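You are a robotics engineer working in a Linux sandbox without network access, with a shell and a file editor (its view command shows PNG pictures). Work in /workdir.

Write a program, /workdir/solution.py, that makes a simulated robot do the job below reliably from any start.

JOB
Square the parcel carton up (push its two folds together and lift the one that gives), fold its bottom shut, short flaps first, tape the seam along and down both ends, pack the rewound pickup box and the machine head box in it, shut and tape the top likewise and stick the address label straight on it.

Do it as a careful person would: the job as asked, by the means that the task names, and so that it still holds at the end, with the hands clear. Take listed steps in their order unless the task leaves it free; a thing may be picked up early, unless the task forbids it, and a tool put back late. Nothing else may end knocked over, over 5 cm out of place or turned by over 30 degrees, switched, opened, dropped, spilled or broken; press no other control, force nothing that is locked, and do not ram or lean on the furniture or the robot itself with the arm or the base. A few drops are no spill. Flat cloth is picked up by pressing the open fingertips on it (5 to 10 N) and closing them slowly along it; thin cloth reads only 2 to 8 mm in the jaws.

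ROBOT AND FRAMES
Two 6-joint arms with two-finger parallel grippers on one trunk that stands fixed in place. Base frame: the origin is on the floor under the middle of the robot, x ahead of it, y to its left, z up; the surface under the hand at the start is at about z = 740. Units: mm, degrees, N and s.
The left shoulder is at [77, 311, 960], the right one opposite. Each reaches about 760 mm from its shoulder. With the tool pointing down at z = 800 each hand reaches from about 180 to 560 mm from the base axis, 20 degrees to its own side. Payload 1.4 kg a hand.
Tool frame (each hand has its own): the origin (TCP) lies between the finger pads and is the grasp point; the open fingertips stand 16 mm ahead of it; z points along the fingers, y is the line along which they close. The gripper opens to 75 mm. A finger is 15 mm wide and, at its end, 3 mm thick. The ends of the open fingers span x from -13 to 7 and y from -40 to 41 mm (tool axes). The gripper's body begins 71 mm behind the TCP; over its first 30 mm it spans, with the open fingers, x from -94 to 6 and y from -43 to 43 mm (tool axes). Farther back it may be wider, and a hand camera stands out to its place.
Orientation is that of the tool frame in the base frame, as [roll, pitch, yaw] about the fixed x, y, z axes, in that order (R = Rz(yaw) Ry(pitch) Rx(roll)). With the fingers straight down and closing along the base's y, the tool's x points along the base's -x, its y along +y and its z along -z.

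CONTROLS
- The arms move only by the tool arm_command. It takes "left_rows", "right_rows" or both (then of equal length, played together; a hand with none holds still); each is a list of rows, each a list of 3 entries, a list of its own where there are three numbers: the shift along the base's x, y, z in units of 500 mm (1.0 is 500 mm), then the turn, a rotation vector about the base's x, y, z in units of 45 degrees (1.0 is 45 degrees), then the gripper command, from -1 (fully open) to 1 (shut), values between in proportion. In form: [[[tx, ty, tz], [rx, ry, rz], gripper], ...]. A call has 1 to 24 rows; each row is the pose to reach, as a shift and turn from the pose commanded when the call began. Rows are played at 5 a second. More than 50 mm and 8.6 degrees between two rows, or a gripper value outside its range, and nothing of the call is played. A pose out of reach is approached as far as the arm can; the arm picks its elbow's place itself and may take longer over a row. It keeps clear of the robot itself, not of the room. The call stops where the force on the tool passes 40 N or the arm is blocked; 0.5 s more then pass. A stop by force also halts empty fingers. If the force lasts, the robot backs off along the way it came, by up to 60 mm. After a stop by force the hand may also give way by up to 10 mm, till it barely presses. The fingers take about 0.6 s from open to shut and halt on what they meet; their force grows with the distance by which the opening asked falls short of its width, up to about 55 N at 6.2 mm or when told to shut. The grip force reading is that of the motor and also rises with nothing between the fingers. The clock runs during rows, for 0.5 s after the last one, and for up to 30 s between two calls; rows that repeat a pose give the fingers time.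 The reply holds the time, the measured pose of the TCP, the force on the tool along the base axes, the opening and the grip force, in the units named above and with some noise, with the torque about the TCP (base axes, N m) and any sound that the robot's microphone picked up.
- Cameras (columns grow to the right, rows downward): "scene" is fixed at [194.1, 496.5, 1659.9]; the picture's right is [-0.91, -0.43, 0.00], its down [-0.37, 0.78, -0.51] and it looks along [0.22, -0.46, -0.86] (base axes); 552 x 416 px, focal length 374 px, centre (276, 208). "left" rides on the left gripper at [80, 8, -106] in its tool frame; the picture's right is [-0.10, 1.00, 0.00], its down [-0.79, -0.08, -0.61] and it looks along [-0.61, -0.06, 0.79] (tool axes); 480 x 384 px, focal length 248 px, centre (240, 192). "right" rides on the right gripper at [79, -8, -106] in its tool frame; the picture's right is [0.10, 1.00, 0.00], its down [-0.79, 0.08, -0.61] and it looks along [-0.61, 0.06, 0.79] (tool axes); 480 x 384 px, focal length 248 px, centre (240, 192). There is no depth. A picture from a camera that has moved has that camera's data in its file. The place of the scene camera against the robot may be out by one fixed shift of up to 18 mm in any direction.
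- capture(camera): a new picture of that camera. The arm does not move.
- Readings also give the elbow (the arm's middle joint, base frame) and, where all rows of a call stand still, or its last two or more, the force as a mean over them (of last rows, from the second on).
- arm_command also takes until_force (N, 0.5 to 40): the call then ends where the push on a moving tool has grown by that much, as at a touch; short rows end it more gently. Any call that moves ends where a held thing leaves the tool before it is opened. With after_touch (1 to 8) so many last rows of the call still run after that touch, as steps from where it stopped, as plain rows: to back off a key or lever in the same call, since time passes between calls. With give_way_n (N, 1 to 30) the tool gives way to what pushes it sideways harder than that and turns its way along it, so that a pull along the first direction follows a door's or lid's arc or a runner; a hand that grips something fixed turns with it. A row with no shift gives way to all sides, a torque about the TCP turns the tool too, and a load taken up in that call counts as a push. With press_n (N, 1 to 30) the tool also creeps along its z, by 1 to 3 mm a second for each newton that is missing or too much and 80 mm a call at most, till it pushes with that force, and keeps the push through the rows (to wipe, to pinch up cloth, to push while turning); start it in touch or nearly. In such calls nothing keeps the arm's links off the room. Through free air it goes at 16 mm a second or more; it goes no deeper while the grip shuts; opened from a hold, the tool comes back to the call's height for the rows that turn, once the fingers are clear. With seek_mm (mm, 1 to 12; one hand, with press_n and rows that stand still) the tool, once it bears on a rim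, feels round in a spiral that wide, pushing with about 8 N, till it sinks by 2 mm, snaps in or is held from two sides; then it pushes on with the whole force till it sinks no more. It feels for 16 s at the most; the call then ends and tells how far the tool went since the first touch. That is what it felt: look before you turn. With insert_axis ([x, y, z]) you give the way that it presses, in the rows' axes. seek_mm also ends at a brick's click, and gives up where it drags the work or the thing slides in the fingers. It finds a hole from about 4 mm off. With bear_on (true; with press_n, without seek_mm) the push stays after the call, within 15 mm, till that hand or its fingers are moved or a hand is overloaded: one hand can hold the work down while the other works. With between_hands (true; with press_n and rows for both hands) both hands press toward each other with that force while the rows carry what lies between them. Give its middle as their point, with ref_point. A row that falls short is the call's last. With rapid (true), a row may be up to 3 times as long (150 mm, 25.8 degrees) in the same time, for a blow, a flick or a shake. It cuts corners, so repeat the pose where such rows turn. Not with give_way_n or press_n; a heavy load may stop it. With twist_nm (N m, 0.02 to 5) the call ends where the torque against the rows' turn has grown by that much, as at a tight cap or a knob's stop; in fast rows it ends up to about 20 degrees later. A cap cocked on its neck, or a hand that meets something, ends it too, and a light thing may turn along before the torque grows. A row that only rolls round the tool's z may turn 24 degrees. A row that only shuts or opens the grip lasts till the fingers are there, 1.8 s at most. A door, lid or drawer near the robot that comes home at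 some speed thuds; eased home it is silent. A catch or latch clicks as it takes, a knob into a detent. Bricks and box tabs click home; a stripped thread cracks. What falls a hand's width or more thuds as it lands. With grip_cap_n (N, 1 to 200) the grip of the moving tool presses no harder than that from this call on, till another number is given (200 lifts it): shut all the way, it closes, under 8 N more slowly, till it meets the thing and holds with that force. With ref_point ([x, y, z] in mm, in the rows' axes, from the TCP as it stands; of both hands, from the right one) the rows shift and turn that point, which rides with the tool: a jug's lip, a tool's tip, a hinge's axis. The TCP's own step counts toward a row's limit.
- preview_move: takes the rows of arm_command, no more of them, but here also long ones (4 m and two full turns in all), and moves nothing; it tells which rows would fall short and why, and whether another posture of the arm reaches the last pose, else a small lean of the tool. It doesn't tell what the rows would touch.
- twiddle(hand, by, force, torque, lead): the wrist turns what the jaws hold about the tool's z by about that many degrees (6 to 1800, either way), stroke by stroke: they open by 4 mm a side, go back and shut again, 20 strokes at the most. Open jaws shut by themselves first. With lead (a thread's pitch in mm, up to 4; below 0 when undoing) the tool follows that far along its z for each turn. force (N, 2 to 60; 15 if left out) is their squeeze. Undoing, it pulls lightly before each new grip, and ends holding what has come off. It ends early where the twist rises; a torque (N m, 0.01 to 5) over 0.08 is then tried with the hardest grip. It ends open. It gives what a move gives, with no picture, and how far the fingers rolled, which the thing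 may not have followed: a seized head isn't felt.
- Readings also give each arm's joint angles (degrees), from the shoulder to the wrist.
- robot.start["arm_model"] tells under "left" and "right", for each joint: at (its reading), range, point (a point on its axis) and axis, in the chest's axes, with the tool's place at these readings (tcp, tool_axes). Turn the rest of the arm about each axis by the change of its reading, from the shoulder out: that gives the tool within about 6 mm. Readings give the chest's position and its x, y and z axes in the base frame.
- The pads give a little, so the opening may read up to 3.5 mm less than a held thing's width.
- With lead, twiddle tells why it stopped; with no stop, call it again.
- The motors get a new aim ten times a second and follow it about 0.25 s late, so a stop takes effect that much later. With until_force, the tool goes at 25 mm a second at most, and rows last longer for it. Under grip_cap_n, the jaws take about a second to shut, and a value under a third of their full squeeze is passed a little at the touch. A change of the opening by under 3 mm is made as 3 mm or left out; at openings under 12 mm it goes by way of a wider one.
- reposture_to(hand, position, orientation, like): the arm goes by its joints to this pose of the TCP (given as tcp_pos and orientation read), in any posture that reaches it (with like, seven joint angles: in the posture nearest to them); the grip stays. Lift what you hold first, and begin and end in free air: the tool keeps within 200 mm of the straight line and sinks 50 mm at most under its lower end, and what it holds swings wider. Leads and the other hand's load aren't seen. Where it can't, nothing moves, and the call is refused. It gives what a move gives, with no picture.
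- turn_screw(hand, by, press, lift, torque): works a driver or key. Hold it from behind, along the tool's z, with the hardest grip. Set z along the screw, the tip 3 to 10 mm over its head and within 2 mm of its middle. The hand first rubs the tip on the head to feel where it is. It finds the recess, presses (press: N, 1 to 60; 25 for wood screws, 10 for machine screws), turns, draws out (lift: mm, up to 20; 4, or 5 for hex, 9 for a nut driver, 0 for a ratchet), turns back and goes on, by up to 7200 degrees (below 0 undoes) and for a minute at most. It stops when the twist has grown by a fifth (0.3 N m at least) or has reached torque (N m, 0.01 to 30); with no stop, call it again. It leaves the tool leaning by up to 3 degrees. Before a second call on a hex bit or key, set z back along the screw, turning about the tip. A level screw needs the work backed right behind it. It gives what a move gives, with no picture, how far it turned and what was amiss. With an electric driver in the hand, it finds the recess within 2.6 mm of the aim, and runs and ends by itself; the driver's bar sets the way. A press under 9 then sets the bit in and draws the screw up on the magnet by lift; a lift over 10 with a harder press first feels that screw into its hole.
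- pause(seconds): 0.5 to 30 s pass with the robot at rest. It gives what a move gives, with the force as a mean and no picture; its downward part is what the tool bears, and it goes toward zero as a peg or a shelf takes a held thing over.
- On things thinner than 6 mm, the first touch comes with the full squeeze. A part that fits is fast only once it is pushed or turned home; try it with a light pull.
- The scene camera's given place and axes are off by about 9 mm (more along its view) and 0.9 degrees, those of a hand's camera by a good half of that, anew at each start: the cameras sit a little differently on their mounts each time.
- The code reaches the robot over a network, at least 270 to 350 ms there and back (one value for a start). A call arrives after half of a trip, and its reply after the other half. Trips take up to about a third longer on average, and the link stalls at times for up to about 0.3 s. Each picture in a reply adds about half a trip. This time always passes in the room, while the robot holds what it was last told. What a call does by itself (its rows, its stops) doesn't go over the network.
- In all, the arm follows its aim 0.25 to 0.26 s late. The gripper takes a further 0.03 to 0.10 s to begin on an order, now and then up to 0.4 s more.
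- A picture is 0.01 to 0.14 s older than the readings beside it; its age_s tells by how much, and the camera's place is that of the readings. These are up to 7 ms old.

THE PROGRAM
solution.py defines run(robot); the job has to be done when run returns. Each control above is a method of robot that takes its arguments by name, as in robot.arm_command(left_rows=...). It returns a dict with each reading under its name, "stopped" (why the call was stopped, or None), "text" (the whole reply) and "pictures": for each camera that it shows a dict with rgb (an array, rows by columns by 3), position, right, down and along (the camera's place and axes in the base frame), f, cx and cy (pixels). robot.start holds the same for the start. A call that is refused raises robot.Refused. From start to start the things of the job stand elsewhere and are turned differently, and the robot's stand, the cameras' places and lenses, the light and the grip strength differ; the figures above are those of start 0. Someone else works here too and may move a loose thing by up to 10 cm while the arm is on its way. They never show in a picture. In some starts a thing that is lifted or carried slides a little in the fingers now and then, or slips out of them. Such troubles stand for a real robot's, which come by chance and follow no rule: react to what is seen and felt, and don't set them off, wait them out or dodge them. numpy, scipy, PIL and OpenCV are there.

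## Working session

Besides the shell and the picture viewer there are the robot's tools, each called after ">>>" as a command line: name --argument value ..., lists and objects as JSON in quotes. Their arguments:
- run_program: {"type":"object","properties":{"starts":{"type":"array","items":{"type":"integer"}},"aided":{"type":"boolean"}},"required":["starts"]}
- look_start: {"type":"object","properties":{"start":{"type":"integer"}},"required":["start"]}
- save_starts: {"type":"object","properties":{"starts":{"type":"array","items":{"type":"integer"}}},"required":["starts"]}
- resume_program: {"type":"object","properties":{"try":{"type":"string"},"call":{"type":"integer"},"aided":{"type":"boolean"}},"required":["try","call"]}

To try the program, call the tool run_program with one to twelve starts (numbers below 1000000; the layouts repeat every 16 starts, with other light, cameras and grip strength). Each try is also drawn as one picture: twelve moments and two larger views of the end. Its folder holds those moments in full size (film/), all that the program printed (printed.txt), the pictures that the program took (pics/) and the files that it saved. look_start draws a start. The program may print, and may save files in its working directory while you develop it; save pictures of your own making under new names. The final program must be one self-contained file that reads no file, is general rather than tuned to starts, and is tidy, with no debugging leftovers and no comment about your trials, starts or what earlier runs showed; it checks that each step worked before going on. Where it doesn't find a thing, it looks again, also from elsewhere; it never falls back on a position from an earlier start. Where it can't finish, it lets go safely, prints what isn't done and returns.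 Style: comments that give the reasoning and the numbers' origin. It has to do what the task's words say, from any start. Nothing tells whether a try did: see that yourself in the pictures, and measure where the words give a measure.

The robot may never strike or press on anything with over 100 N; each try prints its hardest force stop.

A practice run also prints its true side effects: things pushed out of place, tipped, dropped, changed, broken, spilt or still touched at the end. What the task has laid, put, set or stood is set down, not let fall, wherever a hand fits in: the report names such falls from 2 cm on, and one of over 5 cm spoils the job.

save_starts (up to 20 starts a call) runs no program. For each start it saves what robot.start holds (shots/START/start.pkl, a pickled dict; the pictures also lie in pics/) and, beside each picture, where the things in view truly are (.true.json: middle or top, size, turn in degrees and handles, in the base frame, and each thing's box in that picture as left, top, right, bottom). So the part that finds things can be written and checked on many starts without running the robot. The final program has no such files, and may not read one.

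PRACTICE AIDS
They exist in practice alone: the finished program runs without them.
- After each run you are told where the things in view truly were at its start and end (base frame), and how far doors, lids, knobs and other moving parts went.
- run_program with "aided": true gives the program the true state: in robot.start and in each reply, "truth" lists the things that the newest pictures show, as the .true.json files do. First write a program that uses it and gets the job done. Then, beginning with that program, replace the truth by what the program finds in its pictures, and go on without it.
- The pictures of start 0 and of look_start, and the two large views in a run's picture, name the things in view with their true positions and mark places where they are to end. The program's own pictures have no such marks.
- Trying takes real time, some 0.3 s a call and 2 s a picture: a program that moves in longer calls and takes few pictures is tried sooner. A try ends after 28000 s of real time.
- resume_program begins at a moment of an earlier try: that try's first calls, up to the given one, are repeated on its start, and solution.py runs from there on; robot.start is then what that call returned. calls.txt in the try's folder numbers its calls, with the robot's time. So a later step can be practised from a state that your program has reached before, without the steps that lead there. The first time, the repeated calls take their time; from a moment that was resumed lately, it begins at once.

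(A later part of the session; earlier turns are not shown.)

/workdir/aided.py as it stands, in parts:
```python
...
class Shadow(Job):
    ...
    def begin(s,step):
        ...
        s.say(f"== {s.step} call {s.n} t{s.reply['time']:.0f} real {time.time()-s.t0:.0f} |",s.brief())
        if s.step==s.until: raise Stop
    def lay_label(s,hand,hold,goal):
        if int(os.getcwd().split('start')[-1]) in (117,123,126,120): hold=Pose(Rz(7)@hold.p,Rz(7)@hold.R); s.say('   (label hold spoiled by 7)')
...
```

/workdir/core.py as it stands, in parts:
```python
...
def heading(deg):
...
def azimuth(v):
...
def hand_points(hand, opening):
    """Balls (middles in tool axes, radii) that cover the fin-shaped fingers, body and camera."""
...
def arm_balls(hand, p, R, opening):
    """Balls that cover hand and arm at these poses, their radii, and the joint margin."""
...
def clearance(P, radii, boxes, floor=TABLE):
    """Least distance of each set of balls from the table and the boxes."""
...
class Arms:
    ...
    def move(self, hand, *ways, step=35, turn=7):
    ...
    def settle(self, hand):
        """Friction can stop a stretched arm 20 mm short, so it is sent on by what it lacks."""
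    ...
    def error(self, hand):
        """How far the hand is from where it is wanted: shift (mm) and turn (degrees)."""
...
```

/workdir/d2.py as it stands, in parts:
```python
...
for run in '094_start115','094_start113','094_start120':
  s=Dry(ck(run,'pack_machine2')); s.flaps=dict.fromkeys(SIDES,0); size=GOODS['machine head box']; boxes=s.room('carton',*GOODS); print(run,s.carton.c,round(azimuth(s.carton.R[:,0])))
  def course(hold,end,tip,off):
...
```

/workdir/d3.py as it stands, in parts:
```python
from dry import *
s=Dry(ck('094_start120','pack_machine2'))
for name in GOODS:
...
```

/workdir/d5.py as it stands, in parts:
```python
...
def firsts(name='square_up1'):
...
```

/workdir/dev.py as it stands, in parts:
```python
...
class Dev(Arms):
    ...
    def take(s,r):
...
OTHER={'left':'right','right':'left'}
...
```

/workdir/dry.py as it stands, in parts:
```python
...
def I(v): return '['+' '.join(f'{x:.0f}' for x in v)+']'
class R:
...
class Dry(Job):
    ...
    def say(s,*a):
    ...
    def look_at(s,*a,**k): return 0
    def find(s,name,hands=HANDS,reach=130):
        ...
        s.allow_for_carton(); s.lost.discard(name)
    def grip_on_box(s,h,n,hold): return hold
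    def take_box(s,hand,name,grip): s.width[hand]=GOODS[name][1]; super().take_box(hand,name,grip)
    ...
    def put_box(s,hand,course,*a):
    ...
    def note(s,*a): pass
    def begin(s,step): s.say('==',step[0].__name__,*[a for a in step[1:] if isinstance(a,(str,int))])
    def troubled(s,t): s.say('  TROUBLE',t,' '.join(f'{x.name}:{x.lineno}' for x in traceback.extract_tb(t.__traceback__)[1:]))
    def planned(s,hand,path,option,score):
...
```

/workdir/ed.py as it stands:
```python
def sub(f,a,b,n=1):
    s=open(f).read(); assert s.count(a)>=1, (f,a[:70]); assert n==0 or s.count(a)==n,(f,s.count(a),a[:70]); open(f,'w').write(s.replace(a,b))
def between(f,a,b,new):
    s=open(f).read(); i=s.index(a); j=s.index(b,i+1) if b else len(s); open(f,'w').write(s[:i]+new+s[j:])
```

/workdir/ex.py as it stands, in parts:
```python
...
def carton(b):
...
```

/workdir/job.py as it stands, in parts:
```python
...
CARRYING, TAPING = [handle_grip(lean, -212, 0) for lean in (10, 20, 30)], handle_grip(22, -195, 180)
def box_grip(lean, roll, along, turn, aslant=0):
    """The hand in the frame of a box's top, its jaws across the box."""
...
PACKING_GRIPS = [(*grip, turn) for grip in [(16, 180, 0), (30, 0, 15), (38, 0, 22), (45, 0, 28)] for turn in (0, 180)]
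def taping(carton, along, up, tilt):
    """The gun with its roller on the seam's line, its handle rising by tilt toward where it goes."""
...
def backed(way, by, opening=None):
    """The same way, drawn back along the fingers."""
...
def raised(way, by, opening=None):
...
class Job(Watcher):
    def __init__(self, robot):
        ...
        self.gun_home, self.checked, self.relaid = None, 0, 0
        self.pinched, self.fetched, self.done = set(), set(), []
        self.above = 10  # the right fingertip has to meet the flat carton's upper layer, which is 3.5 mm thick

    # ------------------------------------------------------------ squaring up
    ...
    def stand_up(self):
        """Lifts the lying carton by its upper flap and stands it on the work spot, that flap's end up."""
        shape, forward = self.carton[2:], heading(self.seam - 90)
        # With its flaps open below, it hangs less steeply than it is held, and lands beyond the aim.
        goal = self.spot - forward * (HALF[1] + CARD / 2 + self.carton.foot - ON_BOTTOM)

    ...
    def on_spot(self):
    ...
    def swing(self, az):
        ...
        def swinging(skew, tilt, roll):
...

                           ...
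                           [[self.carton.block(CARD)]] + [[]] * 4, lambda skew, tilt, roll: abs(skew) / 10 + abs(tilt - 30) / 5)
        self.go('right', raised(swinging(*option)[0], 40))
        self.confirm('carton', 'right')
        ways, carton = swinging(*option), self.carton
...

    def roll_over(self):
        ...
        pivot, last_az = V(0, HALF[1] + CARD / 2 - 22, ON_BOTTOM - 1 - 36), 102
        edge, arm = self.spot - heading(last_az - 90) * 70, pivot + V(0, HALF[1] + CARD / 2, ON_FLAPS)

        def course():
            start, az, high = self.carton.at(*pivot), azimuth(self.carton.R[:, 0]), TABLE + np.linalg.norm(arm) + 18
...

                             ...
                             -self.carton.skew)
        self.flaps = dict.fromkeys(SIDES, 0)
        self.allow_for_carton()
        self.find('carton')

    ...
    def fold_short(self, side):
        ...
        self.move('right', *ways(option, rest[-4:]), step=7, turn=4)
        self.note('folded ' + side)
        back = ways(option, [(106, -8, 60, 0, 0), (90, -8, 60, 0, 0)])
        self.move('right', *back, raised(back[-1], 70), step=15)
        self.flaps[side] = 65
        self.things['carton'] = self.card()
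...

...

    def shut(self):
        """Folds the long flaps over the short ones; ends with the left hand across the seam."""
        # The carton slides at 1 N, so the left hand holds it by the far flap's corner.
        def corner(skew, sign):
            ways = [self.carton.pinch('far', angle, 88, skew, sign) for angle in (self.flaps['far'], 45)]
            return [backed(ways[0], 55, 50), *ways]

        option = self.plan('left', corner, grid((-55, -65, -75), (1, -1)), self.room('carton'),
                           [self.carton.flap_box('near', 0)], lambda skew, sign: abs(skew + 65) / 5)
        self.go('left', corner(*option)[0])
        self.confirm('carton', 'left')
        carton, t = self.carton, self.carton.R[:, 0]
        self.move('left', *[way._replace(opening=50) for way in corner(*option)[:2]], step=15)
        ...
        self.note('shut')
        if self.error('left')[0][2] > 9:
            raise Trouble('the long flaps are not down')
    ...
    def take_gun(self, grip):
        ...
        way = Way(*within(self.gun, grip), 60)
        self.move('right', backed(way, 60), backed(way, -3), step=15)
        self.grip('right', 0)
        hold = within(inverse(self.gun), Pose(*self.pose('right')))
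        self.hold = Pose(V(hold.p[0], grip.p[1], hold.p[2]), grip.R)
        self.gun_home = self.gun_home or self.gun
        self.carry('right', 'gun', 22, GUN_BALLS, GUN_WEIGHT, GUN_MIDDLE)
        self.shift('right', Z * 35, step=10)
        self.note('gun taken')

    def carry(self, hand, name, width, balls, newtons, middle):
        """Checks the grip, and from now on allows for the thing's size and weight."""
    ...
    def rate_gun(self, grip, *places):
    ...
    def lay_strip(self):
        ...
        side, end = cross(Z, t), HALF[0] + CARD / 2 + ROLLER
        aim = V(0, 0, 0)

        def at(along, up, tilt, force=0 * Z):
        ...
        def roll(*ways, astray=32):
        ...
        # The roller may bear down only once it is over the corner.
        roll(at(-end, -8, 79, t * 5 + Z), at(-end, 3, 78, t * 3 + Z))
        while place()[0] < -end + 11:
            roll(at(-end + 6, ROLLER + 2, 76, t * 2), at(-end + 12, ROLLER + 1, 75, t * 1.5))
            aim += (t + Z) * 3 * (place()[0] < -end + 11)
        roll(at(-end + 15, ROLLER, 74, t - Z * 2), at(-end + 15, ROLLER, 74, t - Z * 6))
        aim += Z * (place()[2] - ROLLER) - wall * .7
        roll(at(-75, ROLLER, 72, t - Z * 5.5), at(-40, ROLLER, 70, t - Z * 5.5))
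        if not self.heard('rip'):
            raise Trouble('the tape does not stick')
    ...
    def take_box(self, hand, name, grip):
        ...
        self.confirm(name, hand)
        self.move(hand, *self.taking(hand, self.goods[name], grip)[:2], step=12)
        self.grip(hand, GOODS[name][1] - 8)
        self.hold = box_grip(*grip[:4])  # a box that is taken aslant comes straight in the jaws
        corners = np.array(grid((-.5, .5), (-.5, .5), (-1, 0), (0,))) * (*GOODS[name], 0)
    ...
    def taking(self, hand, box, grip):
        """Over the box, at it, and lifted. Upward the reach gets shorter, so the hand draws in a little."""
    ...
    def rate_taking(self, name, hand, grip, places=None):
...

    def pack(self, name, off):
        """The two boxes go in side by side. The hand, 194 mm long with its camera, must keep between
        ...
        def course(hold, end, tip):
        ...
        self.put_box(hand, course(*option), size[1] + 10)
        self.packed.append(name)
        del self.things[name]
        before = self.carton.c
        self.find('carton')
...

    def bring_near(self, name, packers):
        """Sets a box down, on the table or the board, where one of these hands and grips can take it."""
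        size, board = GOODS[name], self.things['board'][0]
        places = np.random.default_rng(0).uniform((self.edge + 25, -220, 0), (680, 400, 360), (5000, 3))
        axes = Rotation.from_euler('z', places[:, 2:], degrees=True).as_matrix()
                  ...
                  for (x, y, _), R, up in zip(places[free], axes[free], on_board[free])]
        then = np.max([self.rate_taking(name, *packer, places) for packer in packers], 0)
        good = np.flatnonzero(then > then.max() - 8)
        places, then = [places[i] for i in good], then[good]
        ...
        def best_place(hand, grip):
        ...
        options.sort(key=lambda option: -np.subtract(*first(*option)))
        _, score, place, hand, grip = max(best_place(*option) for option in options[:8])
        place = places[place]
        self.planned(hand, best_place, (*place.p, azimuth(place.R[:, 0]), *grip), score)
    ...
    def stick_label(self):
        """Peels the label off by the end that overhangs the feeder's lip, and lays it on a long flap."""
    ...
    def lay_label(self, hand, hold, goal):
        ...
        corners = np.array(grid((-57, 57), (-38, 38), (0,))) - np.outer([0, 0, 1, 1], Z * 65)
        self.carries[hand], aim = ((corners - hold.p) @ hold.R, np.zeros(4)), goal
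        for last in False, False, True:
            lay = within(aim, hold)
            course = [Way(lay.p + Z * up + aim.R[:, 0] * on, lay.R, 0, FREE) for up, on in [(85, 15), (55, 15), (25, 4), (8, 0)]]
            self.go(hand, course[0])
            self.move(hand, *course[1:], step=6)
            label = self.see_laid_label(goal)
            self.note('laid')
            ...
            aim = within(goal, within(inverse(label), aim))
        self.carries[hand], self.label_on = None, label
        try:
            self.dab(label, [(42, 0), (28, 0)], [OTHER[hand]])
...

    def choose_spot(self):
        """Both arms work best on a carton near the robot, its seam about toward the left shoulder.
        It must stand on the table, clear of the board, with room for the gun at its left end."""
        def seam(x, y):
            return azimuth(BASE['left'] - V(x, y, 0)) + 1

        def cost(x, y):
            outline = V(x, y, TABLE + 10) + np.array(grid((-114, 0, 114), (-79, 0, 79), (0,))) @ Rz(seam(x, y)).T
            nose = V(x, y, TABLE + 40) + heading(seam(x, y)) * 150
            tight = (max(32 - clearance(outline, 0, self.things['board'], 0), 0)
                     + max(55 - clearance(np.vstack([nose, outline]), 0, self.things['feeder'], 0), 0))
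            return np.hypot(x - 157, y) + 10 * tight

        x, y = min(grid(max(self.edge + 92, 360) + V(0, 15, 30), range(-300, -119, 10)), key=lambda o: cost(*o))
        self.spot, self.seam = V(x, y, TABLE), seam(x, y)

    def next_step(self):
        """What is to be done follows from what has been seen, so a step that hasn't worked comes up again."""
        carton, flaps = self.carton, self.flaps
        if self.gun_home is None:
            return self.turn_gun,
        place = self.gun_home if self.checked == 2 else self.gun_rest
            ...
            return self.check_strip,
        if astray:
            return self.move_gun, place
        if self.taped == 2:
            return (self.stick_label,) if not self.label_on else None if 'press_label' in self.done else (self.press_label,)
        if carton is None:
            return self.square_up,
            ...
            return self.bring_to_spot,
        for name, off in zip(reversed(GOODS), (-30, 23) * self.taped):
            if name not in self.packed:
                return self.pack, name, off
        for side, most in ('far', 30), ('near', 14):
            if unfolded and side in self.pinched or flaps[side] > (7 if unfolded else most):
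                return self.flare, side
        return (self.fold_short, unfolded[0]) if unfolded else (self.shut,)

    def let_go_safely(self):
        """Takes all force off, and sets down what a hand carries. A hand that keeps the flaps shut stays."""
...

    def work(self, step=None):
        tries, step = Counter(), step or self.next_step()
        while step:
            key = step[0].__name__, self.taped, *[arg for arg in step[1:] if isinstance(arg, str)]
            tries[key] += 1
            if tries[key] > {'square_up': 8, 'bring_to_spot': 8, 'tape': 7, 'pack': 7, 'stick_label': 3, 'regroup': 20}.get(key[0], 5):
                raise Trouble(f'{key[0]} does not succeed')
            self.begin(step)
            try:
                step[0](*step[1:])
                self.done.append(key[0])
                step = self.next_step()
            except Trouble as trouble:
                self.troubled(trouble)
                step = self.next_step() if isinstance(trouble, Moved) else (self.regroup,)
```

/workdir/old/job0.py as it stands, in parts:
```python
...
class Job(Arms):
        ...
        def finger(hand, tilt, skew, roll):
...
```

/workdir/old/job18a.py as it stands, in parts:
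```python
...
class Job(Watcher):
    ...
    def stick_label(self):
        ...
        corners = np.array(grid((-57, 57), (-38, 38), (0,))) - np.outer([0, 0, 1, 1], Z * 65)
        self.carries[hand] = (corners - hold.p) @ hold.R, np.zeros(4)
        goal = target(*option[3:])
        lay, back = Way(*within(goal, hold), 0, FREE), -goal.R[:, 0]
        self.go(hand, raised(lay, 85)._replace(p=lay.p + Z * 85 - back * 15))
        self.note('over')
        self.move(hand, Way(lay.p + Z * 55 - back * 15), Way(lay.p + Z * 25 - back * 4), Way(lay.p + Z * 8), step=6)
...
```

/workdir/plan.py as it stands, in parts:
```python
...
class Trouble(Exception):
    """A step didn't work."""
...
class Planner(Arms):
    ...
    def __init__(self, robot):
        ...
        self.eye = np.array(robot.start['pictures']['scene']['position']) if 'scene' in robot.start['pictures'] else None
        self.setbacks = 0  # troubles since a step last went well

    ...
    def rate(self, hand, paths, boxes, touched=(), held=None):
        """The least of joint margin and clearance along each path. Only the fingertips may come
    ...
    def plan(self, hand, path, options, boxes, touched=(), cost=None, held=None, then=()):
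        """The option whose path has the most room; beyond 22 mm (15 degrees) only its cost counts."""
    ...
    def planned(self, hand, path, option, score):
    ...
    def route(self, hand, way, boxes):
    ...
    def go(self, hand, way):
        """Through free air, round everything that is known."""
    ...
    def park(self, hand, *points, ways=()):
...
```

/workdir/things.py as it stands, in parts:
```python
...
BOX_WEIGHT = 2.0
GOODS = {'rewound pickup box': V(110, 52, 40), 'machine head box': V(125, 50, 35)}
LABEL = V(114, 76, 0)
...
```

```bash
cd /workdir; export OMP_NUM_THREADS=1; for f in core plan watch job eyes aided; do cp $f.py old/${f}20a.py; done
cat > e20.py <<'EOF'
from ed import *
J='job.py'
# work
between(J,"    def work(self, step=None):",None,'''    def work(self, step=None):
        tries, failures, step = Counter(), Counter(), step or self.next_step()
        while step:
            key = step[0].__name__, self.taped, len(self.packed), *[arg for arg in step[1:] if isinstance(arg, str)]
            tries[key] += 1
            if tries[key] > {'square_up': 8, 'bring_to_spot': 8, 'tape': 7, 'pack': 9, 'stick_label': 4, 'regroup': 20}.get(key[0], 5):
                raise Trouble(f'{key[0]} does not succeed')
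            self.setbacks = failures[key]
            self.begin(step)
            try:
                step[0](*step[1:])
                self.done.append(key[0])
                step = self.next_step()
            except Trouble as trouble:
                self.troubled(trouble)
                failures[key] += not isinstance(trouble, Moved)
                step = self.next_step() if isinstance(trouble, Moved) else (self.regroup,)
''')
sub('plan.py',"self.setbacks = 0  # troubles since a step last went well","self.setbacks = 0  # how often the present step has failed")
# gun
sub(J,'''        self.move('right', backed(way, 60), backed(way, -3), step=15)
        self.grip('right', 0)''','''        self.move('right', backed(way, 60), backed(way, -3), step=15)
        self.settle('right')
        self.grip('right', 0)''')
sub(J,'''        self.gun_home = self.gun_home or self.gun
        self.carry('right', 'gun', 22, GUN_BALLS, GUN_WEIGHT, GUN_MIDDLE)
''','''        self.carry('right', 'gun', 22, GUN_BALLS, GUN_WEIGHT, GUN_MIDDLE)
        self.gun_home, self.sag = self.gun_home or self.gun, 0
''')
sub(J,'''        self.move(hand, *self.taking(hand, self.goods[name], grip)[:2], step=12)
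''','''        self.move(hand, *self.taking(hand, self.goods[name], grip)[:2], step=12)
        self.settle(hand)
''')
# creases
sub(J,'''        self.note('folded ' + side)
''','''        self.note('folded ' + side)
        if np.linalg.norm(self.error('right')[0]) < 14:
            self.creased.add(side)
''')
sub(J,'''        shape, forward = self.carton[2:], heading(self.seam - 90)
''','''        shape, forward = self.carton[2:], heading(self.seam - 90)
        self.creased, self.upright = set(), self.carton.foot
''')
sub(J,'''        self.flaps = dict.fromkeys(SIDES, 0)
        self.allow_for_carton()''','''        self.flaps, self.creased = dict.fromkeys(SIDES, 0), set()
        self.allow_for_carton()''')
sub(J,'''        edge, arm = self.spot - heading(last_az - 90) * 70, pivot + V(0, HALF[1] + CARD / 2, ON_FLAPS)
''','''        edge, arm = self.spot - heading(last_az - 90) * 70, pivot + V(0, HALF[1] + CARD / 2, ON_FLAPS)
        self.upright = ON_FLAPS
''')
# swing
sub(J,'''        self.go('right', raised(swinging(*option)[0], 40))
''','''        self.park('left', self.carton.c, ways=swinging(*option))
        self.go('right', raised(swinging(*option)[0], 40))
''')
# strip
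sub(J,"        aim = V(0, 0, 0)\n","        aim = Z * self.sag\n")
sub(J,'''        roll(at(-end, -8, 79, t * 5 + Z), at(-end, 3, 78, t * 3 + Z))
        while place()[0] < -end + 11:
            roll(at(-end + 6, ROLLER + 2, 76, t * 2), at(-end + 12, ROLLER + 1, 75, t * 1.5))
''','''        roll(at(-end, -8, 79, t * 5 + Z), at(-end, 3, 78, t * 3 + Z), astray=55)
        while place()[0] < -end + 11:
            roll(at(-end + 6, ROLLER + 2, 76, t * 2), at(-end + 12, ROLLER + 1, 75, t * 1.5), astray=55)
''')
sub(J,'''        aim += Z * (place()[2] - ROLLER) - wall * .7
''','''        aim += Z * (place()[2] - ROLLER) - wall * .7
        self.sag = np.clip(aim[2], -20, 20)  # the gun may have tipped in the jaws
''')
# shut
sub(J,'''    def shut(self):
        """Folds the long flaps over the short ones; ends with the left hand across the seam."""
''','''    def shut(self):
        try:
            self.fold_long()
        except Trouble:
            # Once they are let go, the flaps spring up again.
            self.flaps = {side: min(angle, 75 if SIDES[side][0] else 25) for side, angle in self.flaps.items()}
            self.creased = set() if self.setbacks else self.creased
            raise

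    def fold_long(self):
        """Folds the long flaps over the short ones; ends with the left hand across the seam."""
''')
sub(J,"if self.error('left')[0][2] > 9:","if self.error('left')[0][2] > 9 or np.linalg.norm(self.error('left')[0]) > 16:")
# label
sub(J,'''        self.carries[hand], aim = ((corners - hold.p) @ hold.R, np.zeros(4)), goal
''','''        aim = goal
''')
sub(J,'''            self.go(hand, course[0])
            self.move(hand, *course[1:], step=6)
            label =''','''            self.carries[hand] = (corners - hold.p) @ hold.R, np.zeros(4)
            self.go(hand, course[0])
            self.carries[hand] = None
            self.move(hand, *course[1:], step=6)
            label =''')
sub(J,"        self.carries[hand], self.label_on = None, label\n","        self.label_on = label\n")
# order
between(J,"        if astray:\n            return self.move_gun, place","        if carton is None:",'''        if self.taped == 2 and 'press_label' not in self.done:
            return (self.press_label,) if self.label_on else (self.stick_label,)
        if astray:
            return self.move_gun, place
        if self.taped == 2:
            return None
''')
between(J,"        for name, off in zip(reversed(GOODS)","        return (self.fold_short",'''        for side, most in ('far', 30), ('near', 14):
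            if unfolded and side in self.pinched or flaps[side] > (7 if unfolded else most):
                return self.flare, side
        if self.taped and len(self.packed) < len(GOODS):
            return self.pack,
''')
# packing
between(J,"    def pack(self, name, off):","    def bring_near(",'''    def packing_course(self, name, hold, end, tip):
        """The box on its way in. The hand, 194 mm long with its camera, must keep between
        the short flaps; it may lean toward the middle, off the long wall."""
        size, (P, radii) = GOODS[name], hand_points('right', 60)
        x = (hold.p + P @ hold.R.T)[:, 0]
        middle = (max(size[0] / 2, (x + radii).max()) + min(-size[0] / 2, (x - radii).min())) / 2
        return [Pose(self.carton.at(-middle * cos(end), self.beside * k, size[2] + CARD + 5 - HALF[2] + up),
                     self.carton.R @ exp(X * tip * k) @ Rz(end))
                for up, k in [(184, .3), (125, .45), (62, 1), (0, 1)]]

    def pack(self):
        """Puts in the box that is easier to take. The first one, tipped, comes to lie at the far wall."""
        tips = range(-24, 25 if self.packed else -7, 4)
        boxes, turns = self.room('carton', *GOODS), grid((0, 180), tips)

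        def card():
            """A flap that leans in gives way to the hand."""
            return self.carton.walls() + [self.carton.flap_box(side, min(angle, 0)) for side, angle in self.flaps.items()]

        def packing(name, hold, *turn):
            return [Way(*within(box, hold), 60) for box in self.packing_course(name, hold, *turn)]

        def ease(name, hand, grip):
            return max((self.rate_taking(name, hand, (*grip, aslant))[0] - abs(aslant) / 3, aslant)
                       for aslant in (0, -10, 10))

        def packers(name):
            """The hands and grips that have about the most room in the carton, with that room."""
            room = {(hand, grip): self.rate(hand, [packing(name, box_grip(*grip), *turn) for turn in turns], boxes, card()).max()
                    for hand, grip in grid(HANDS, PACKING_GRIPS)}
            return {packer: score for packer, score in room.items() if score > min(max(room.values()), 6) - 3}

        self.things['carton'] = self.card()
        rooms = {name: packers(name) for name in reversed(GOODS) if name not in self.packed}
        eases = {name: max(ease(name, *packer)[0] for packer in room) for name, room in rooms.items()}
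        name = max(rooms, key=lambda name: (name in self.fetched, min(eases[name], 12)))
        just_fetched = self.done[-1] == 'pack' and name in self.fetched
        if eases[name] < (0 if just_fetched else 9) or self.setbacks % 3 == 2 and not just_fetched:
            self.fetched.add(name)
            return self.bring_near(name, rooms[name])
        hand, grip = max(rooms[name], key=lambda packer: min(ease(name, *packer)[0], 15) + rooms[name][packer] - packer[1][0] / 10)
        _, hold, end, tip = self.plan(hand, packing, [(name, box_grip(*grip), *turn) for turn in turns], boxes, card())
        score, aslant = ease(name, hand, grip)
        self.planned(hand, ease, (*grip, aslant), score)
        self.park(OTHER[hand], self.carton.c, self.goods[name].p,
                  ways=packing(name, hold, end, tip)[:1] + self.taking(hand, self.goods[name], grip))
        self.take_box(hand, name, (*grip, aslant))
        # Over the carton the box will hide it from the hand's camera, and the arm from the other one.
        self.look_at('carton')
        self.things['carton'] = self.card()
        self.go(hand, packing(name, hold, end, tip)[0]._replace(opening=None))
        self.hold = self.grip_on_box(hand, name, self.hold)
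        option = self.plan(hand, packing, [(name, self.hold, end, tip) for tip in tips], boxes, card(),
                           lambda *option: abs(option[-1]) / 8)
        self.put_box(hand, self.packing_course(*option), GOODS[name][1] + 10)
        self.check_packed(name)

    def check_packed(self, name):
        """The box may lie hidden behind a wall; then it will do that the carton has stayed where it was."""
        before, self.goods[name] = self.carton.c, self.goods[name]._replace(p=self.carton.at(0, self.beside * 1.25, 0))
        self.count_packed(name)
        self.find('carton')
        found = self.locate(name, [self.view('scene')], 40)[0]
        if found.inside > .65 and self.in_carton(V(*found.values[:2], 0)):
            self.goods[name] = self.goods[name]._replace(p=V(*found.values[:2], TABLE))
            self.count_packed(name)
        elif np.linalg.norm(self.carton.c - before) > 45:
            self.packed.remove(name)
            self.lost.add(name)
            raise Trouble(f'the {name} may have been put beside the carton')

    def count_packed(self, name):
        """The next box goes beside this one, with 12 mm between them for a finger."""
        self.packed += [name] * (name not in self.packed)
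        self.things.pop(name, None)
        self.landmarks.pop(name, None)
        y = (self.goods[name].p - self.carton.c) @ self.carton.R[:, 1]
        self.beside = np.clip(y - 63 * np.sign(y), -38, 38)

''')
sub(J,'''                self.packed.append(name)
                del self.things[name], self.landmarks[name]
''','''                self.count_packed(name)
''')
sub(J,"        self.pinched, self.fetched, self.done = set(), set(), []\n","        self.pinched, self.fetched, self.done = set(), set(), []\n        self.beside = -31  # how far from the seam the next box is set down\n")
sub(J,"np.random.default_rng(0).uniform((self.edge","np.random.default_rng(self.setbacks).uniform((self.edge")
sub(J,'''        then = np.max([self.rate_taking(name, *packer, places) for packer in packers], 0)
''','''        # Stretched beyond 500 mm, an arm is least sure of its place.
        then = np.max([self.rate_taking(name, hand, grip, places)
                       - [max(np.linalg.norm((box.p - BASE[hand])[:2]) - 500, 0) / 10 for box in places] for hand, grip in packers], 0)
''')
sub(J,'''        _, score, place, hand, grip = max(best_place(*option) for option in options[:8])
''','''        options = [(hand, grip) for hand, grip in options[:12]
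                   if self.route(hand, self.taking(hand, self.goods[name], grip)[0], self.room()) is not None] or options
        _, score, place, hand, grip = max(best_place(*option) for option in options[:8])
''')
EOF
python e20.py && python - <<'EOF'
from ed import *
sub('aided.py',"""        if s.step==s.until: raise Stop
""","""        if s.step==s.until or time.time()-s.t0>3300 or s.setbacks>4: s.say('CUT'); raise Stop
""")
between('aided.py',"    def lay_label(s","    def troubled","")
sub('dry.py',"    def grip_on_box","    def check_packed(s,name): s.goods[name]=s.goods[name]._replace(p=s.carton.at(0,s.beside*1.25,0)); s.count_packed(name); s.find('carton')\n    def grip_on_box")
EOF
cat > d7.py <<'EOF'
from d5 import *
import sys
class Stop(Exception): pass
class D(Dry):
    def begin(s,step):
        if step[0].__name__ not in('pack','regroup'): raise Stop
        super().begin(step)
for L,f in firsts('pack_machine2').items():
    if len(sys.argv)>1 and L%2!=int(sys.argv[1]): continue
    s=D(f); s.quiet=True; t=time.time()
    try: s.work((s.pack,))
    except Stop: pass
    except Trouble as e: s.say('FAILED',e)
    print(L,f.split('/')[-2],'%.0fs'%(time.time()-t),' | '.join(x.strip().replace('plan ','').replace("'rewound pickup box'",'P').replace("'machine head box'",'M') for x in s.log),flush=True)
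EOF
(python d7.py 0 > d7a.txt 2>&1 & python d7.py 1 > d7b.txt 2>&1; wait); cat d7a.txt d7b.txt
```

```text
0 093_start96 1s == pack | left packing (M, 180, -24) 9 | left ease (45, 0, 28, 0, 0) 20 | left packing (M, 180, -24) 9
2 094_start114 6s == pack | right packing (P, 180, -20) 10 | right ease (30, 0, 15, 0, 0) 20 | right packing (P, 180, -20) 10
4 092_start100 3s == pack | right packing (P, 180, -20) 10 | right ease (30, 0, 15, 0, -10) 17 | right packing (P, 180, -20) 10
6 094_start118 1s == pack | left packing (M, 180, -24) 9 | left ease (38, 0, 22, 0, 0) 19 | left packing (M, 180, -24) 9
8 094_start120 49s == pack | left best_place (404, 112, 775, -12, 40, 0, 0, 0, -12) 7
10 092_start106 5s == pack | left best_place (419, 396, 775, 14, 15, 0, 0, 0, 0) 20
12 094_start124 2s == pack | right packing (P, 180, -20) 10 | right ease (30, 0, 15, 0, 0) 20 | right packing (P, 180, -20) 10
1 094_start113 3s == pack | left best_place (253, 207, 780, 73, 15, 0, 0, 0, 0) 15
3 094_start115 1s == pack | left packing (M, 180, -24) 9 | left ease (38, 0, 22, 0, 0) 19 | left packing (M, 180, -24) 9
5 094_start117 4s == pack | left best_place (530, 328, 780, 169, 15, 0, 0, 180, 0) 20
7 094_start119 1s == pack | left packing (M, 0, -24) 9 | left ease (38, 0, 22, 180, 0) 18 | left packing (M, 0, -24) 9
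9 092_start105 2s == pack | right packing (M, 0, -24) 9 | right ease (38, 0, 22, 180, -10) 17 | right packing (M, 0, -24) 9
11 094_start123 2s == pack | left packing (P, 0, -24) 10 | left ease (38, 0, 22, 180, 0) 10 | left packing (P, 0, -24) 10
13 092_start109 5s == pack | left best_place (408, 90, 775, 167, 15, 0, 0, 180, 0) 18
15 094_start127 2s == pack | left packing (P, 180, -24) 9 | left ease (45, 0, 28, 0, 0) 16 | left packing (P, 180, -24) 9
```

```bash
cd /workdir; export OMP_NUM_THREADS=1; sed -i "s/s=D(f); s.quiet=True/s=D(f); s.pinched=set(); s.flaps.update(far=-8,near=min(s.flaps['near'],5)); s.quiet=True/" d7.py; (python d7.py 0 > d7a.txt 2>&1 & python d7.py 1 > d7b.txt 2>&1; wait); cat d7a.txt d7b.txt | sed 's/left /l /g; s/right /r /g; s/packing //g; s/, /,/g'
```

```text
0 093_start96 6s == pack | l (M,180,-24) 12 | l ease (45,0,28,0,0) 20 | l (M,180,-24) 12 | == pack | l best_place (543,319,780,18,15,0,-25,0,-12) 11 | == pack | l (P,180,20) 12 | l ease (45,0,28,0,0) 20 | l (P,180,20) 12
2 094_start114 14s == pack | r (P,0,-24) 12 | r ease (45,0,28,0,0) 15 | r (P,0,-24) 12 | == pack | l best_place (512,87,787,58,0,0,0,180,-12) 20 | == pack | l (M,180,20) 15 | l ease (38,0,22,0,0) 20 | l (M,180,20) 15
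4 092_start100 3s == pack | r (P,0,-24) 12 | r ease (45,0,28,0,0) 18 | r (P,0,-24) 12
6 094_start118 2s == pack | l (M,180,-24) 12 | l ease (45,0,28,0,10) 17 | l (M,180,-24) 12 | == pack | l (P,180,20) 15 | l ease (38,0,22,0,0) 20 | l (P,180,20) 15
8 094_start120 59s == pack | l best_place (404,112,775,-12,40,0,0,0,-12) 7 | == pack | r (M,180,-24) 12 | r ease (45,0,28,0,0) 20 | r (M,180,-24) 12 | == pack | l best_place (404,112,780,-12,40,0,0,0,0) 16 | == pack | r (P,180,12) 6 | r ease (30,0,15,0,0) 19 | r (P,180,8) 6
10 092_start106 5s == pack | l best_place (419,396,775,14,15,0,0,0,0) 20
12 094_start124 6s == pack | r (P,180,-24) 10 | r ease (16,180,0,0,0) 20 | r (P,180,-24) 10 | == pack | r (M,180,8) 6 | r ease (30,0,15,0,-10) 16 | r (M,180,8) 6
1 094_start113 10s == pack | l best_place (253,207,780,73,15,0,0,0,0) 15 | == pack | r (P,180,-24) 12 | r ease (45,0,28,0,0) 18 | r (P,180,-24) 12 | == pack | l best_place (273,225,775,-117,15,0,0,0,0) 13 | == pack | r (M,0,8) 6 | r ease (30,0,15,180,0) 20 | r (M,0,8) 6
3 094_start115 2s == pack | l (M,180,-24) 12 | l ease (45,0,28,0,10) 17 | l (M,180,-24) 12 | == pack | l (P,180,20) 15 | l ease (38,0,22,0,0) 20 | l (P,180,20) 15
5 094_start117 10s == pack | l best_place (530,328,780,169,15,0,0,180,0) 20 | == pack | l (P,0,-24) 12 | l ease (45,0,28,180,0) 20 | l (P,0,-24) 12 | == pack | l best_place (522,191,787,-122,15,0,0,180,0) 20 | == pack | l (M,0,20) 15 | l ease (38,0,22,180,0) 20 | l (M,0,20) 15
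7 094_start119 1s == pack | l (M,0,-24) 12 | l ease (45,0,28,180,-10) 17 | l (M,0,-24) 12 | == pack | l (P,0,20) 15 | l ease (38,0,22,180,0) 20 | l (P,0,20) 15
9 092_start105 2s == pack | r (M,0,-24) 12 | r ease (45,0,28,180,-10) 17 | r (M,0,-24) 12
11 094_start123 5s == pack | l (P,0,-24) 10 | l ease (38,0,22,180,0) 10 | l (P,0,-24) 10 | == pack | l best_place (411,315,787,-3,0,0,0,0,0) 20 | == pack | l (M,180,20) 15 | l ease (38,0,22,0,0) 20 | l (M,180,20) 15
13 092_start109 5s == pack | l best_place (408,90,775,167,15,0,0,180,0) 18
15 094_start127 7s == pack | l (P,180,-24) 12 | l ease (45,0,28,0,0) 16 | l (P,180,-24) 12 | == pack | l best_place (540,204,787,-115,0,0,0,0,-12) 18 | == pack | l (M,0,20) 12 | l ease (45,0,28,180,0) 20 | l (M,0,20) 12
```

```bash
cd /workdir; export OMP_NUM_THREADS=1; python - <<'EOF'
from ed import *
sub('job.py',"min(ease(name, *packer)[0], 15) + rooms[name][packer] - packer[1][0] / 10)","min(ease(name, *packer)[0], 15) + min(rooms[name][packer], 10) - packer[1][0] / 10)")
between('job.py',"    def choose_spot(self):","        x, y = min(grid(max(self.edge",'''    def choose_spot(self):
        """Both arms work best on a carton near the robot, its seam about toward the left shoulder.
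        It must stand on the table, clear of the board, with room for the gun at its left end."""
        board, feeder = self.things['board'], self.things['feeder']
        outline = np.array(grid((-114, -57, 0, 57, 114), (-79, 0, 79), (0,)))

        def seam(x, y):
            return azimuth(BASE['left'] - V(x, y, 0)) + 1

        def cost(x, y):
            carton = Carton(V(x, y, TABLE + ON_BOTTOM), Rz(seam(x, y)), ON_BOTTOM, 0)
            foot = V(x, y, TABLE + 10) + outline @ carton.R.T
            tight = (max(32 - clearance(foot, 0, board, 0), 0)
                     + max(55 - clearance(np.vstack([carton.at(150, 0, -14), foot]), 0, feeder, 0), 0))
            # Swung round to be laid over, it also slides some 20 mm to the left.
            swung = carton.at(-105, 0, 10 - ON_BOTTOM) + (outline + X * 125) @ Rz(98).T
            arm = arm_balls('right', *within(taping(carton, 135, -13, 39), TAPING), 22)[:2]
            return (np.hypot(x - 157, y) + 10 * tight + max(10 - clearance(swung, 0, board + feeder, 0), 0) * (y > -260)
                    + 2 * max(20 - clearance(*arm, BODY, 0), 0))

''')
EOF
cat > d8.py <<'EOF'
from d5 import *
for L,f in firsts().items():
    s=Dry(f); old=s.spot; s.choose_spot(); B=s.things['board']; Fd=s.things['feeder']
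    o=np.array(grid((-114,-57,0,57,114),(-79,0,79),(0,)))
    def m(spot):
        az=azimuth(BASE['left']-spot)+1; c=Carton(spot+Z*ON_BOTTOM,Rz(az),ON_BOTTOM,0); sw=c.at(-105,0,10-ON_BOTTOM)+(o+X*125)@Rz(98).T
        return f"{I(spot[:2])} az{az:.0f} b{clearance(sw,0,B,0):.0f} f{clearance(sw,0,Fd,0):.0f} body{clearance(*arm_balls('right',*within(taping(c,135,-13,39),TAPING),22)[:2],BODY,0):.0f}"
    print(L,'edge',round(s.edge),m(old),'->',m(s.spot))
EOF
python d8.py
```

```text
0 edge 297 [389 -140] az128 b22 f62 body30 -> [389 -140] az128 b22 f62 body30
1 edge 193 [360 -240] az120 b34 f73 body35 -> [360 -240] az120 b34 f73 body35
2 edge 197 [360 -120] az127 b-2 f151 body9 -> [360 -170] az124 b11 f205 body18
3 edge 199 [360 -120] az127 b118 f214 body9 -> [375 -120] az128 b117 f205 body18
4 edge 241 [360 -120] az127 b29 f225 body9 -> [375 -120] az128 b33 f227 body18
5 edge 251 [360 -120] az127 b10 f91 body9 -> [375 -130] az127 b14 f101 body20
6 edge 150 [360 -120] az127 b115 f184 body9 -> [375 -120] az128 b115 f176 body18
7 edge 248 [360 -120] az127 b144 f235 body9 -> [375 -120] az128 b140 f222 body18
8 edge 358 [450 -120] az134 b-2 f191 body58 -> [450 -140] az133 b8 f202 body58
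9 edge 348 [440 -120] az133 b-2 f27 body54 -> [440 -140] az132 b8 f48 body55
10 edge 204 [360 -120] az127 b42 f82 body9 -> [375 -120] az128 b50 f79 body18
11 edge 241 [360 -120] az127 b15 f23 body9 -> [375 -120] az128 b12 f20 body18
12 edge 192 [360 -250] az120 b11 f174 body39 -> [360 -250] az120 b11 f174 body39
13 edge 345 [437 -120] az133 b85 f93 body54 -> [437 -120] az133 b85 f93 body54
14 edge 242 [360 -170] az124 b30 f38 body18 -> [360 -170] az124 b30 f38 body18
15 edge 299 [391 -120] az129 b77 f271 body28 -> [391 -120] az129 b77 f271 body28
```

```bash
cd /workdir; export OMP_NUM_THREADS=1; python - <<'EOF'
from ed import *
sub('job.py'," * (y > -260)","")
EOF
ls runs/09*/ck_* | sed 's/.*ck_//; s/_[0-9]*_t.*//' | sort | uniq -c | tr '\n' ' '; echo
cat > d9.py <<'EOF'
from d5 import *
import sys
class D(Dry):
    def see_laid_label(s,goal): return goal
    def whereabouts(s,n): return super().whereabouts(n)
for L,f in firsts('tape2').items():
    if len(sys.argv)>1 and L%2!=int(sys.argv[1]): continue
    s=D(f); s.quiet=True; t=time.time(); s.taped=s.checked=2; s.holding=False; s.choose_spot(); s.carton=s.on_spot(); s.allow_for_carton()
    s.want['left']=raised(s.want['left'],60)
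    try: s.work()
    except Trouble as e: s.say('FAILED',e)
    print(L,f.split('/')[-2],'%.0fs'%(time.time()-t),' | '.join(x.strip().replace('plan ','') for x in s.log),flush=True)
EOF
(python d9.py 0 > d7a.txt 2>&1 & python d9.py 1 > d7b.txt 2>&1; wait); cat d7a.txt d7b.txt | sed 's/left /l /g; s/right /r /g; s/packing //g; s/, /,/g'
```

```text
      5 bring_to_spot1       9 bring_to_spot2      26 flare_far1      16 flare_far2       4 flare_near1       5 flare_near2      31 fold_short_left1      20 fold_short_left2      26 fold_short_right1      14 fold_short_right2       8 label3      59 machine2       1 move_gun1      13 move_gun3       4 press_label3      20 regroup1     100 regroup2       5 regroup3      40 rewound2      23 roll_over2      24 shut1      14 shut2      35 square_up1      26 stand_up1      30 stand_up2      11 strip2       5 strip3      27 swing2      35 tape1      42 tape2      26 turn_gun1 
0 093_start96 4s == stick_label | r swinging (0,20,90) 20 | r swinging (0,30,-90) 48 | l labelling (90,70,-90,0,1,180) 9 | r dabbing (60,15,0) 39 | == press_label | r dabbing (30,15,90) 46 | == move_gun
4 092_start100 2s == stick_label | r labelling (-30,58,90,0,1,0) 14 | l dabbing (-60,15,-90) 46 | == press_label | r dabbing (60,15,0) 47 | == move_gun
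6 094_start118 2s == stick_label | l labelling (0,58,-90,0,-1,180) 14 | r dabbing (90,15,90) 46 | == press_label | r dabbing (-30,15,0) 47 | == move_gun
8 092_start104 2s == stick_label | l labelling (-15,70,90,40,-1,180) 16 | r dabbing (30,15,0) 47 | == press_label | r dabbing (60,15,90) 46 | == move_gun
10 092_start106 2s == stick_label | r swinging (30,20,90) 23 | l labelling (60,45,-90,40,-1,180) 11 | !! margin l -11.0 | !! margin l -10.3 | r dabbing (60,15,0) 33 | == press_label | r dabbing (60,15,90) 46 | == move_gun
12 094_start124 2s == stick_label | r labelling (-45,58,90,0,1,0) 15 | l dabbing (-60,30,-90) 37 | == press_label | r dabbing (-60,15,0) 47 | == move_gun | !! margin r -6.0 | !! margin r -6.0 | !! margin r -7.0 | !! margin r -1.1 | !! margin r -3.0 | !! margin r -10.2 | !! margin r -10.2 | !! margin r -20.7
1 092_start97 4s == stick_label | r swinging (30,20,90) 10 | l labelling (45,58,-90,0,-1,180) 15 | r dabbing (30,15,0) 46 | == press_label | r dabbing (-30,15,0) 47 | == move_gun
5 094_start117 1s == stick_label | r labelling (-60,58,90,0,1,0) 15 | !! margin r -2.3 | l dabbing (-60,15,-90) 46 | == press_label | r dabbing (60,15,0) 47 | == move_gun
7 094_start119 2s == stick_label | l labelling (0,70,-90,40,-1,180) 16 | r dabbing (60,15,90) 46 | == press_label | r dabbing (60,15,0) 47 | == move_gun
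9 092_start105 2s == stick_label | l labelling (0,70,90,40,-1,180) 16 | r dabbing (60,15,90) 46 | == press_label | r dabbing (30,15,0) 47 | == move_gun
11 094_start123 2s == stick_label | l labelling (15,58,-90,0,-1,180) 14 | r dabbing (60,15,0) 46 | == press_label | r dabbing (-30,15,0) 47 | == move_gun
13 092_start109 2s == stick_label | l labelling (30,70,-90,40,-1,180) 16 | r dabbing (60,15,0) 47 | == press_label | r dabbing (30,15,0) 47 | == move_gun
15 094_start127 2s == stick_label | l labelling (-15,70,90,40,-1,180) 16 | !! margin l -2.1 | !! margin l -0.6 | r dabbing (30,15,0) 47 | == press_label | r dabbing (60,15,0) 47 | == move_gun
```

```bash
cd /workdir; export OMP_NUM_THREADS=1; cat > d10.py <<'EOF'
from d5 import *
for L,f in firsts('tape2').items():
    s=Dry(f); s.taped=s.checked=2; s.holding=False; s.allow_for_carton()
    def mg(grip,g):
        w=Way(*within(g,grip),60); return [round(ik('right',x.p,x.R)[1]) for x in (backed(w,60),w,raised(w,35))]
    print(L,'gun',I(s.gun.p[:2]),round(azimuth(s.gun.R[:,0])),'home',I(s.gun_home.p[:2]),round(azimuth(s.gun_home.R[:,0])),*[f"| {s.rate_gun(g,s.gun):.0f} {s.rate_gun(g,s.gun_home):.0f} {mg(g,s.gun_home)}" for g in [*CARRYING,TAPING]][:3])
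EOF
python d10.py; grep -n "gun" runs/094_start124/log.txt | head -20
```

```text
0 gun [578 -583] 31 home [669 -576] 0 | 28 49 [32, 34, 31] | 34 65 [52, 52, 49] | 39 61 [68, 69, 67]
1 gun [547 -717] 11 home [577 -609] 24 | 18 37 [24, 28, 26] | 31 46 [31, 34, 31] | 32 51 [34, 38, 36]
4 gun [598 -604] 21 home [577 -486] -7 | 35 69 [54, 58, 58] | 48 53 [46, 47, 49] | 58 33 [33, 37, 39]
5 gun [550 -617] 30 home [657 -669] -6 | 21 23 [15, 16, 14] | 23 51 [37, 34, 31] | 24 61 [58, 51, 49]
6 gun [544 -477] 21 home [631 -542] -13 | 24 67 [46, 56, 50] | 23 65 [63, 66, 65] | 20 61 [50, 54, 56]
7 gun [520 -468] 41 home [628 -432] 6 | 49 69 [49, 60, 53] | 40 65 [57, 58, 60] | 30 61 [44, 48, 50]
8 gun [660 -641] 21 home [740 -643] 0 | -15 -22 [-14, -14, -16] | -0 5 [7, 4, 1] | 13 32 [29, 21, 19]
9 gun [629 -584] 31 home [719 -579] 0 | 6 16 [11, 11, 9] | 14 45 [34, 30, 27] | 20 61 [56, 48, 46]
10 gun [491 -562] 30 home [521 -585] -3 | 24 67 [50, 62, 55] | 30 65 [53, 53, 55] | 31 61 [44, 45, 47]
11 gun [485 -525] 41 home [594 -527] 12 | 35 48 [44, 54, 48] | 26 49 [54, 64, 58] | 16 49 [59, 60, 62]
12 gun [606 -747] 12 home [506 -514] 94 | -27 -64 [-43, -35, -37] | -13 -94 [-63, -51, -53] | 0 -123 [-82, -67, -69]
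13 gun [569 -488] 50 home [692 -533] -8 | 33 53 [35, 36, 33] | 28 65 [57, 57, 54] | 19 61 [65, 70, 72]
15 gun [638 -467] 40 home [683 -535] -5 | 24 56 [39, 39, 37] | 29 61 [57, 59, 56] | 33 61 [64, 69, 71]
5:   see #17 gun 1v [288 -485 290] err[-282 196 -70] o0.00 i0.01 s0.00 e40
7:   see #21 gun 1v [363 -334 330] err[-207 347 -30] o0.00 i0.02 s0.08 e39
11:   see #26 gun 1v [567 -689 360] err[-3 -8 -0] o0.51 i0.54 s0.95 e5
13:survey err carton[-8 0 -0] gun[-63 167 -86] feeder[-6 1 -0] rewound[-7 0 -1] machine[-7 -0 -1]
14:== turn_gun1 call 26 t57 real 108 |  in[343 -240 818] y-90 t0
16:   see #31 gun 2v [506 -514 94] err[-64 167 -86] o0.64 i0.58 s0.57 e15
17:  TROUBLE the right hand has missed the gun @ turn_gun:738 take_gun:675 carry:683
19:   see #42 gun 1v [560 -678 -0] err[-10 -3 -0] o0.94 i0.88 s1.00 e3
21:== move_gun1 call 47 t102 real 182 |  in[343 -240 818] y-90 t0
22:   see #50 gun 2v [560 -677 -0] err[-10 -2 -0] o0.68 i0.80 s0.83
23:#53 t115 gun taken l:e[0 1 -2]F[-0 -0 1]o75 r:e[1 -0 -2]F[-1 0 1]o22 
24:   see #60 gun 2v [601 -745 11] err[-11 -3 -0] o0.69 i0.75 s0.87
25:#60 t128 gun put r:e[-0 0 -7]F[-0 -0 2]o60 
99:   see #228 gun 2v [602 -744 11] err[-10 -2 0] o0.68 i0.80 s0.49
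100:#231 t508 gun taken r:e[1 -1 -3]F[-1 0 1]o22 
131:   see #281 gun 2v [606 -747 12] err[-11 -2 -0] o0.70 i0.81 s0.44
132:#281 t612 gun put r:e[-1 2 -7]F[-1 0 1]o60 
252:   see #571 gun 2v [606 -747 12] err[-11 -2 0] o0.68 i0.79 s0.51
253:#574 t1201 gun taken r:e[3 -2 3]F[0 -0 -1]o22 
284:   see #624 gun 2v [603 -743 11] err[-10 0 1] o0.68 i0.78 s0.46
```

```bash
cd /workdir; export OMP_NUM_THREADS=1; cat > d11.py <<'EOF'
from d5 import *
import traceback
class D(Dry):
    def see_laid_label(s,goal): return goal
    def say(s,*a):
        if 'margin' in a[0]: a=a+tuple(f'{x.name}:{x.lineno}' for x in traceback.extract_stack()[-5:-2])
        super().say(*a)
for L,f in firsts('tape2').items():
    if L not in(5,10,15): continue
    s=D(f); s.quiet=True; t=time.time(); s.taped=s.checked=2; s.holding=False; s.choose_spot(); s.carton=s.on_spot(); s.allow_for_carton()
    s.want['left']=raised(s.want['left'],60)
    s.stick_label()
    print(L,' | '.join(x.strip().replace('plan ','') for x in s.log),flush=True)
EOF
python d11.py; grep -n "self.shift(hand, away\|self.shift(hand, -lay\|self.shift(hand, Z \* 50\|self.move(hand, \*course\[1" job.py
```

```text
5 right labelling (-60, 58, 90, 0, 1, 0) 15 | !! margin right -2.3 stick_label:1122 shift:433 move:426 | left dabbing (-60, 15, -90) 46
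10 right swinging (30, 20, 90) 23 | left labelling (60, 45, -90, 40, -1, 180) 11 | !! margin left -11.0 stick_label:1122 shift:433 move:426 | !! margin left -10.3 stick_label:1125 lay_label:1136 go:76 | right dabbing (60, 15, 0) 33
15 left labelling (-15, 70, 90, 40, -1, 180) 16 | !! margin left -2.1 stick_label:1122 shift:433 move:426 | !! margin left -0.6 stick_label:1125 lay_label:1136 go:76 | right dabbing (30, 15, 0) 47
1121:        self.shift(hand, away * 30 + Z * 45, step=6)
1122:        self.shift(hand, away * 30 + Z * 50, step=15)
1138:            self.move(hand, *course[1:], step=6)
1152:        self.shift(hand, -lay.R[:, 2] * V(1, 1, 0) * 30, step=6)
1153:        self.shift(hand, Z * 50, step=20)
```

```bash
cd /workdir; cp shim.py solution.py; cat solution.py; python -c "import aided"; nohup sh -c 'for i in $(seq 1 30); do sleep 100; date; top -b -n 2 -d 5 | tail -n +1 | awk "/^top/{n++} n==2" | head -24; done' > top.txt 2>&1 &
sleep 1; echo started
```

```text
import os, sys
os.environ['OMP_NUM_THREADS'] = '1'
sys.path.insert(0, '/workdir')
from aided import *
def run(robot): main(robot)
started
```

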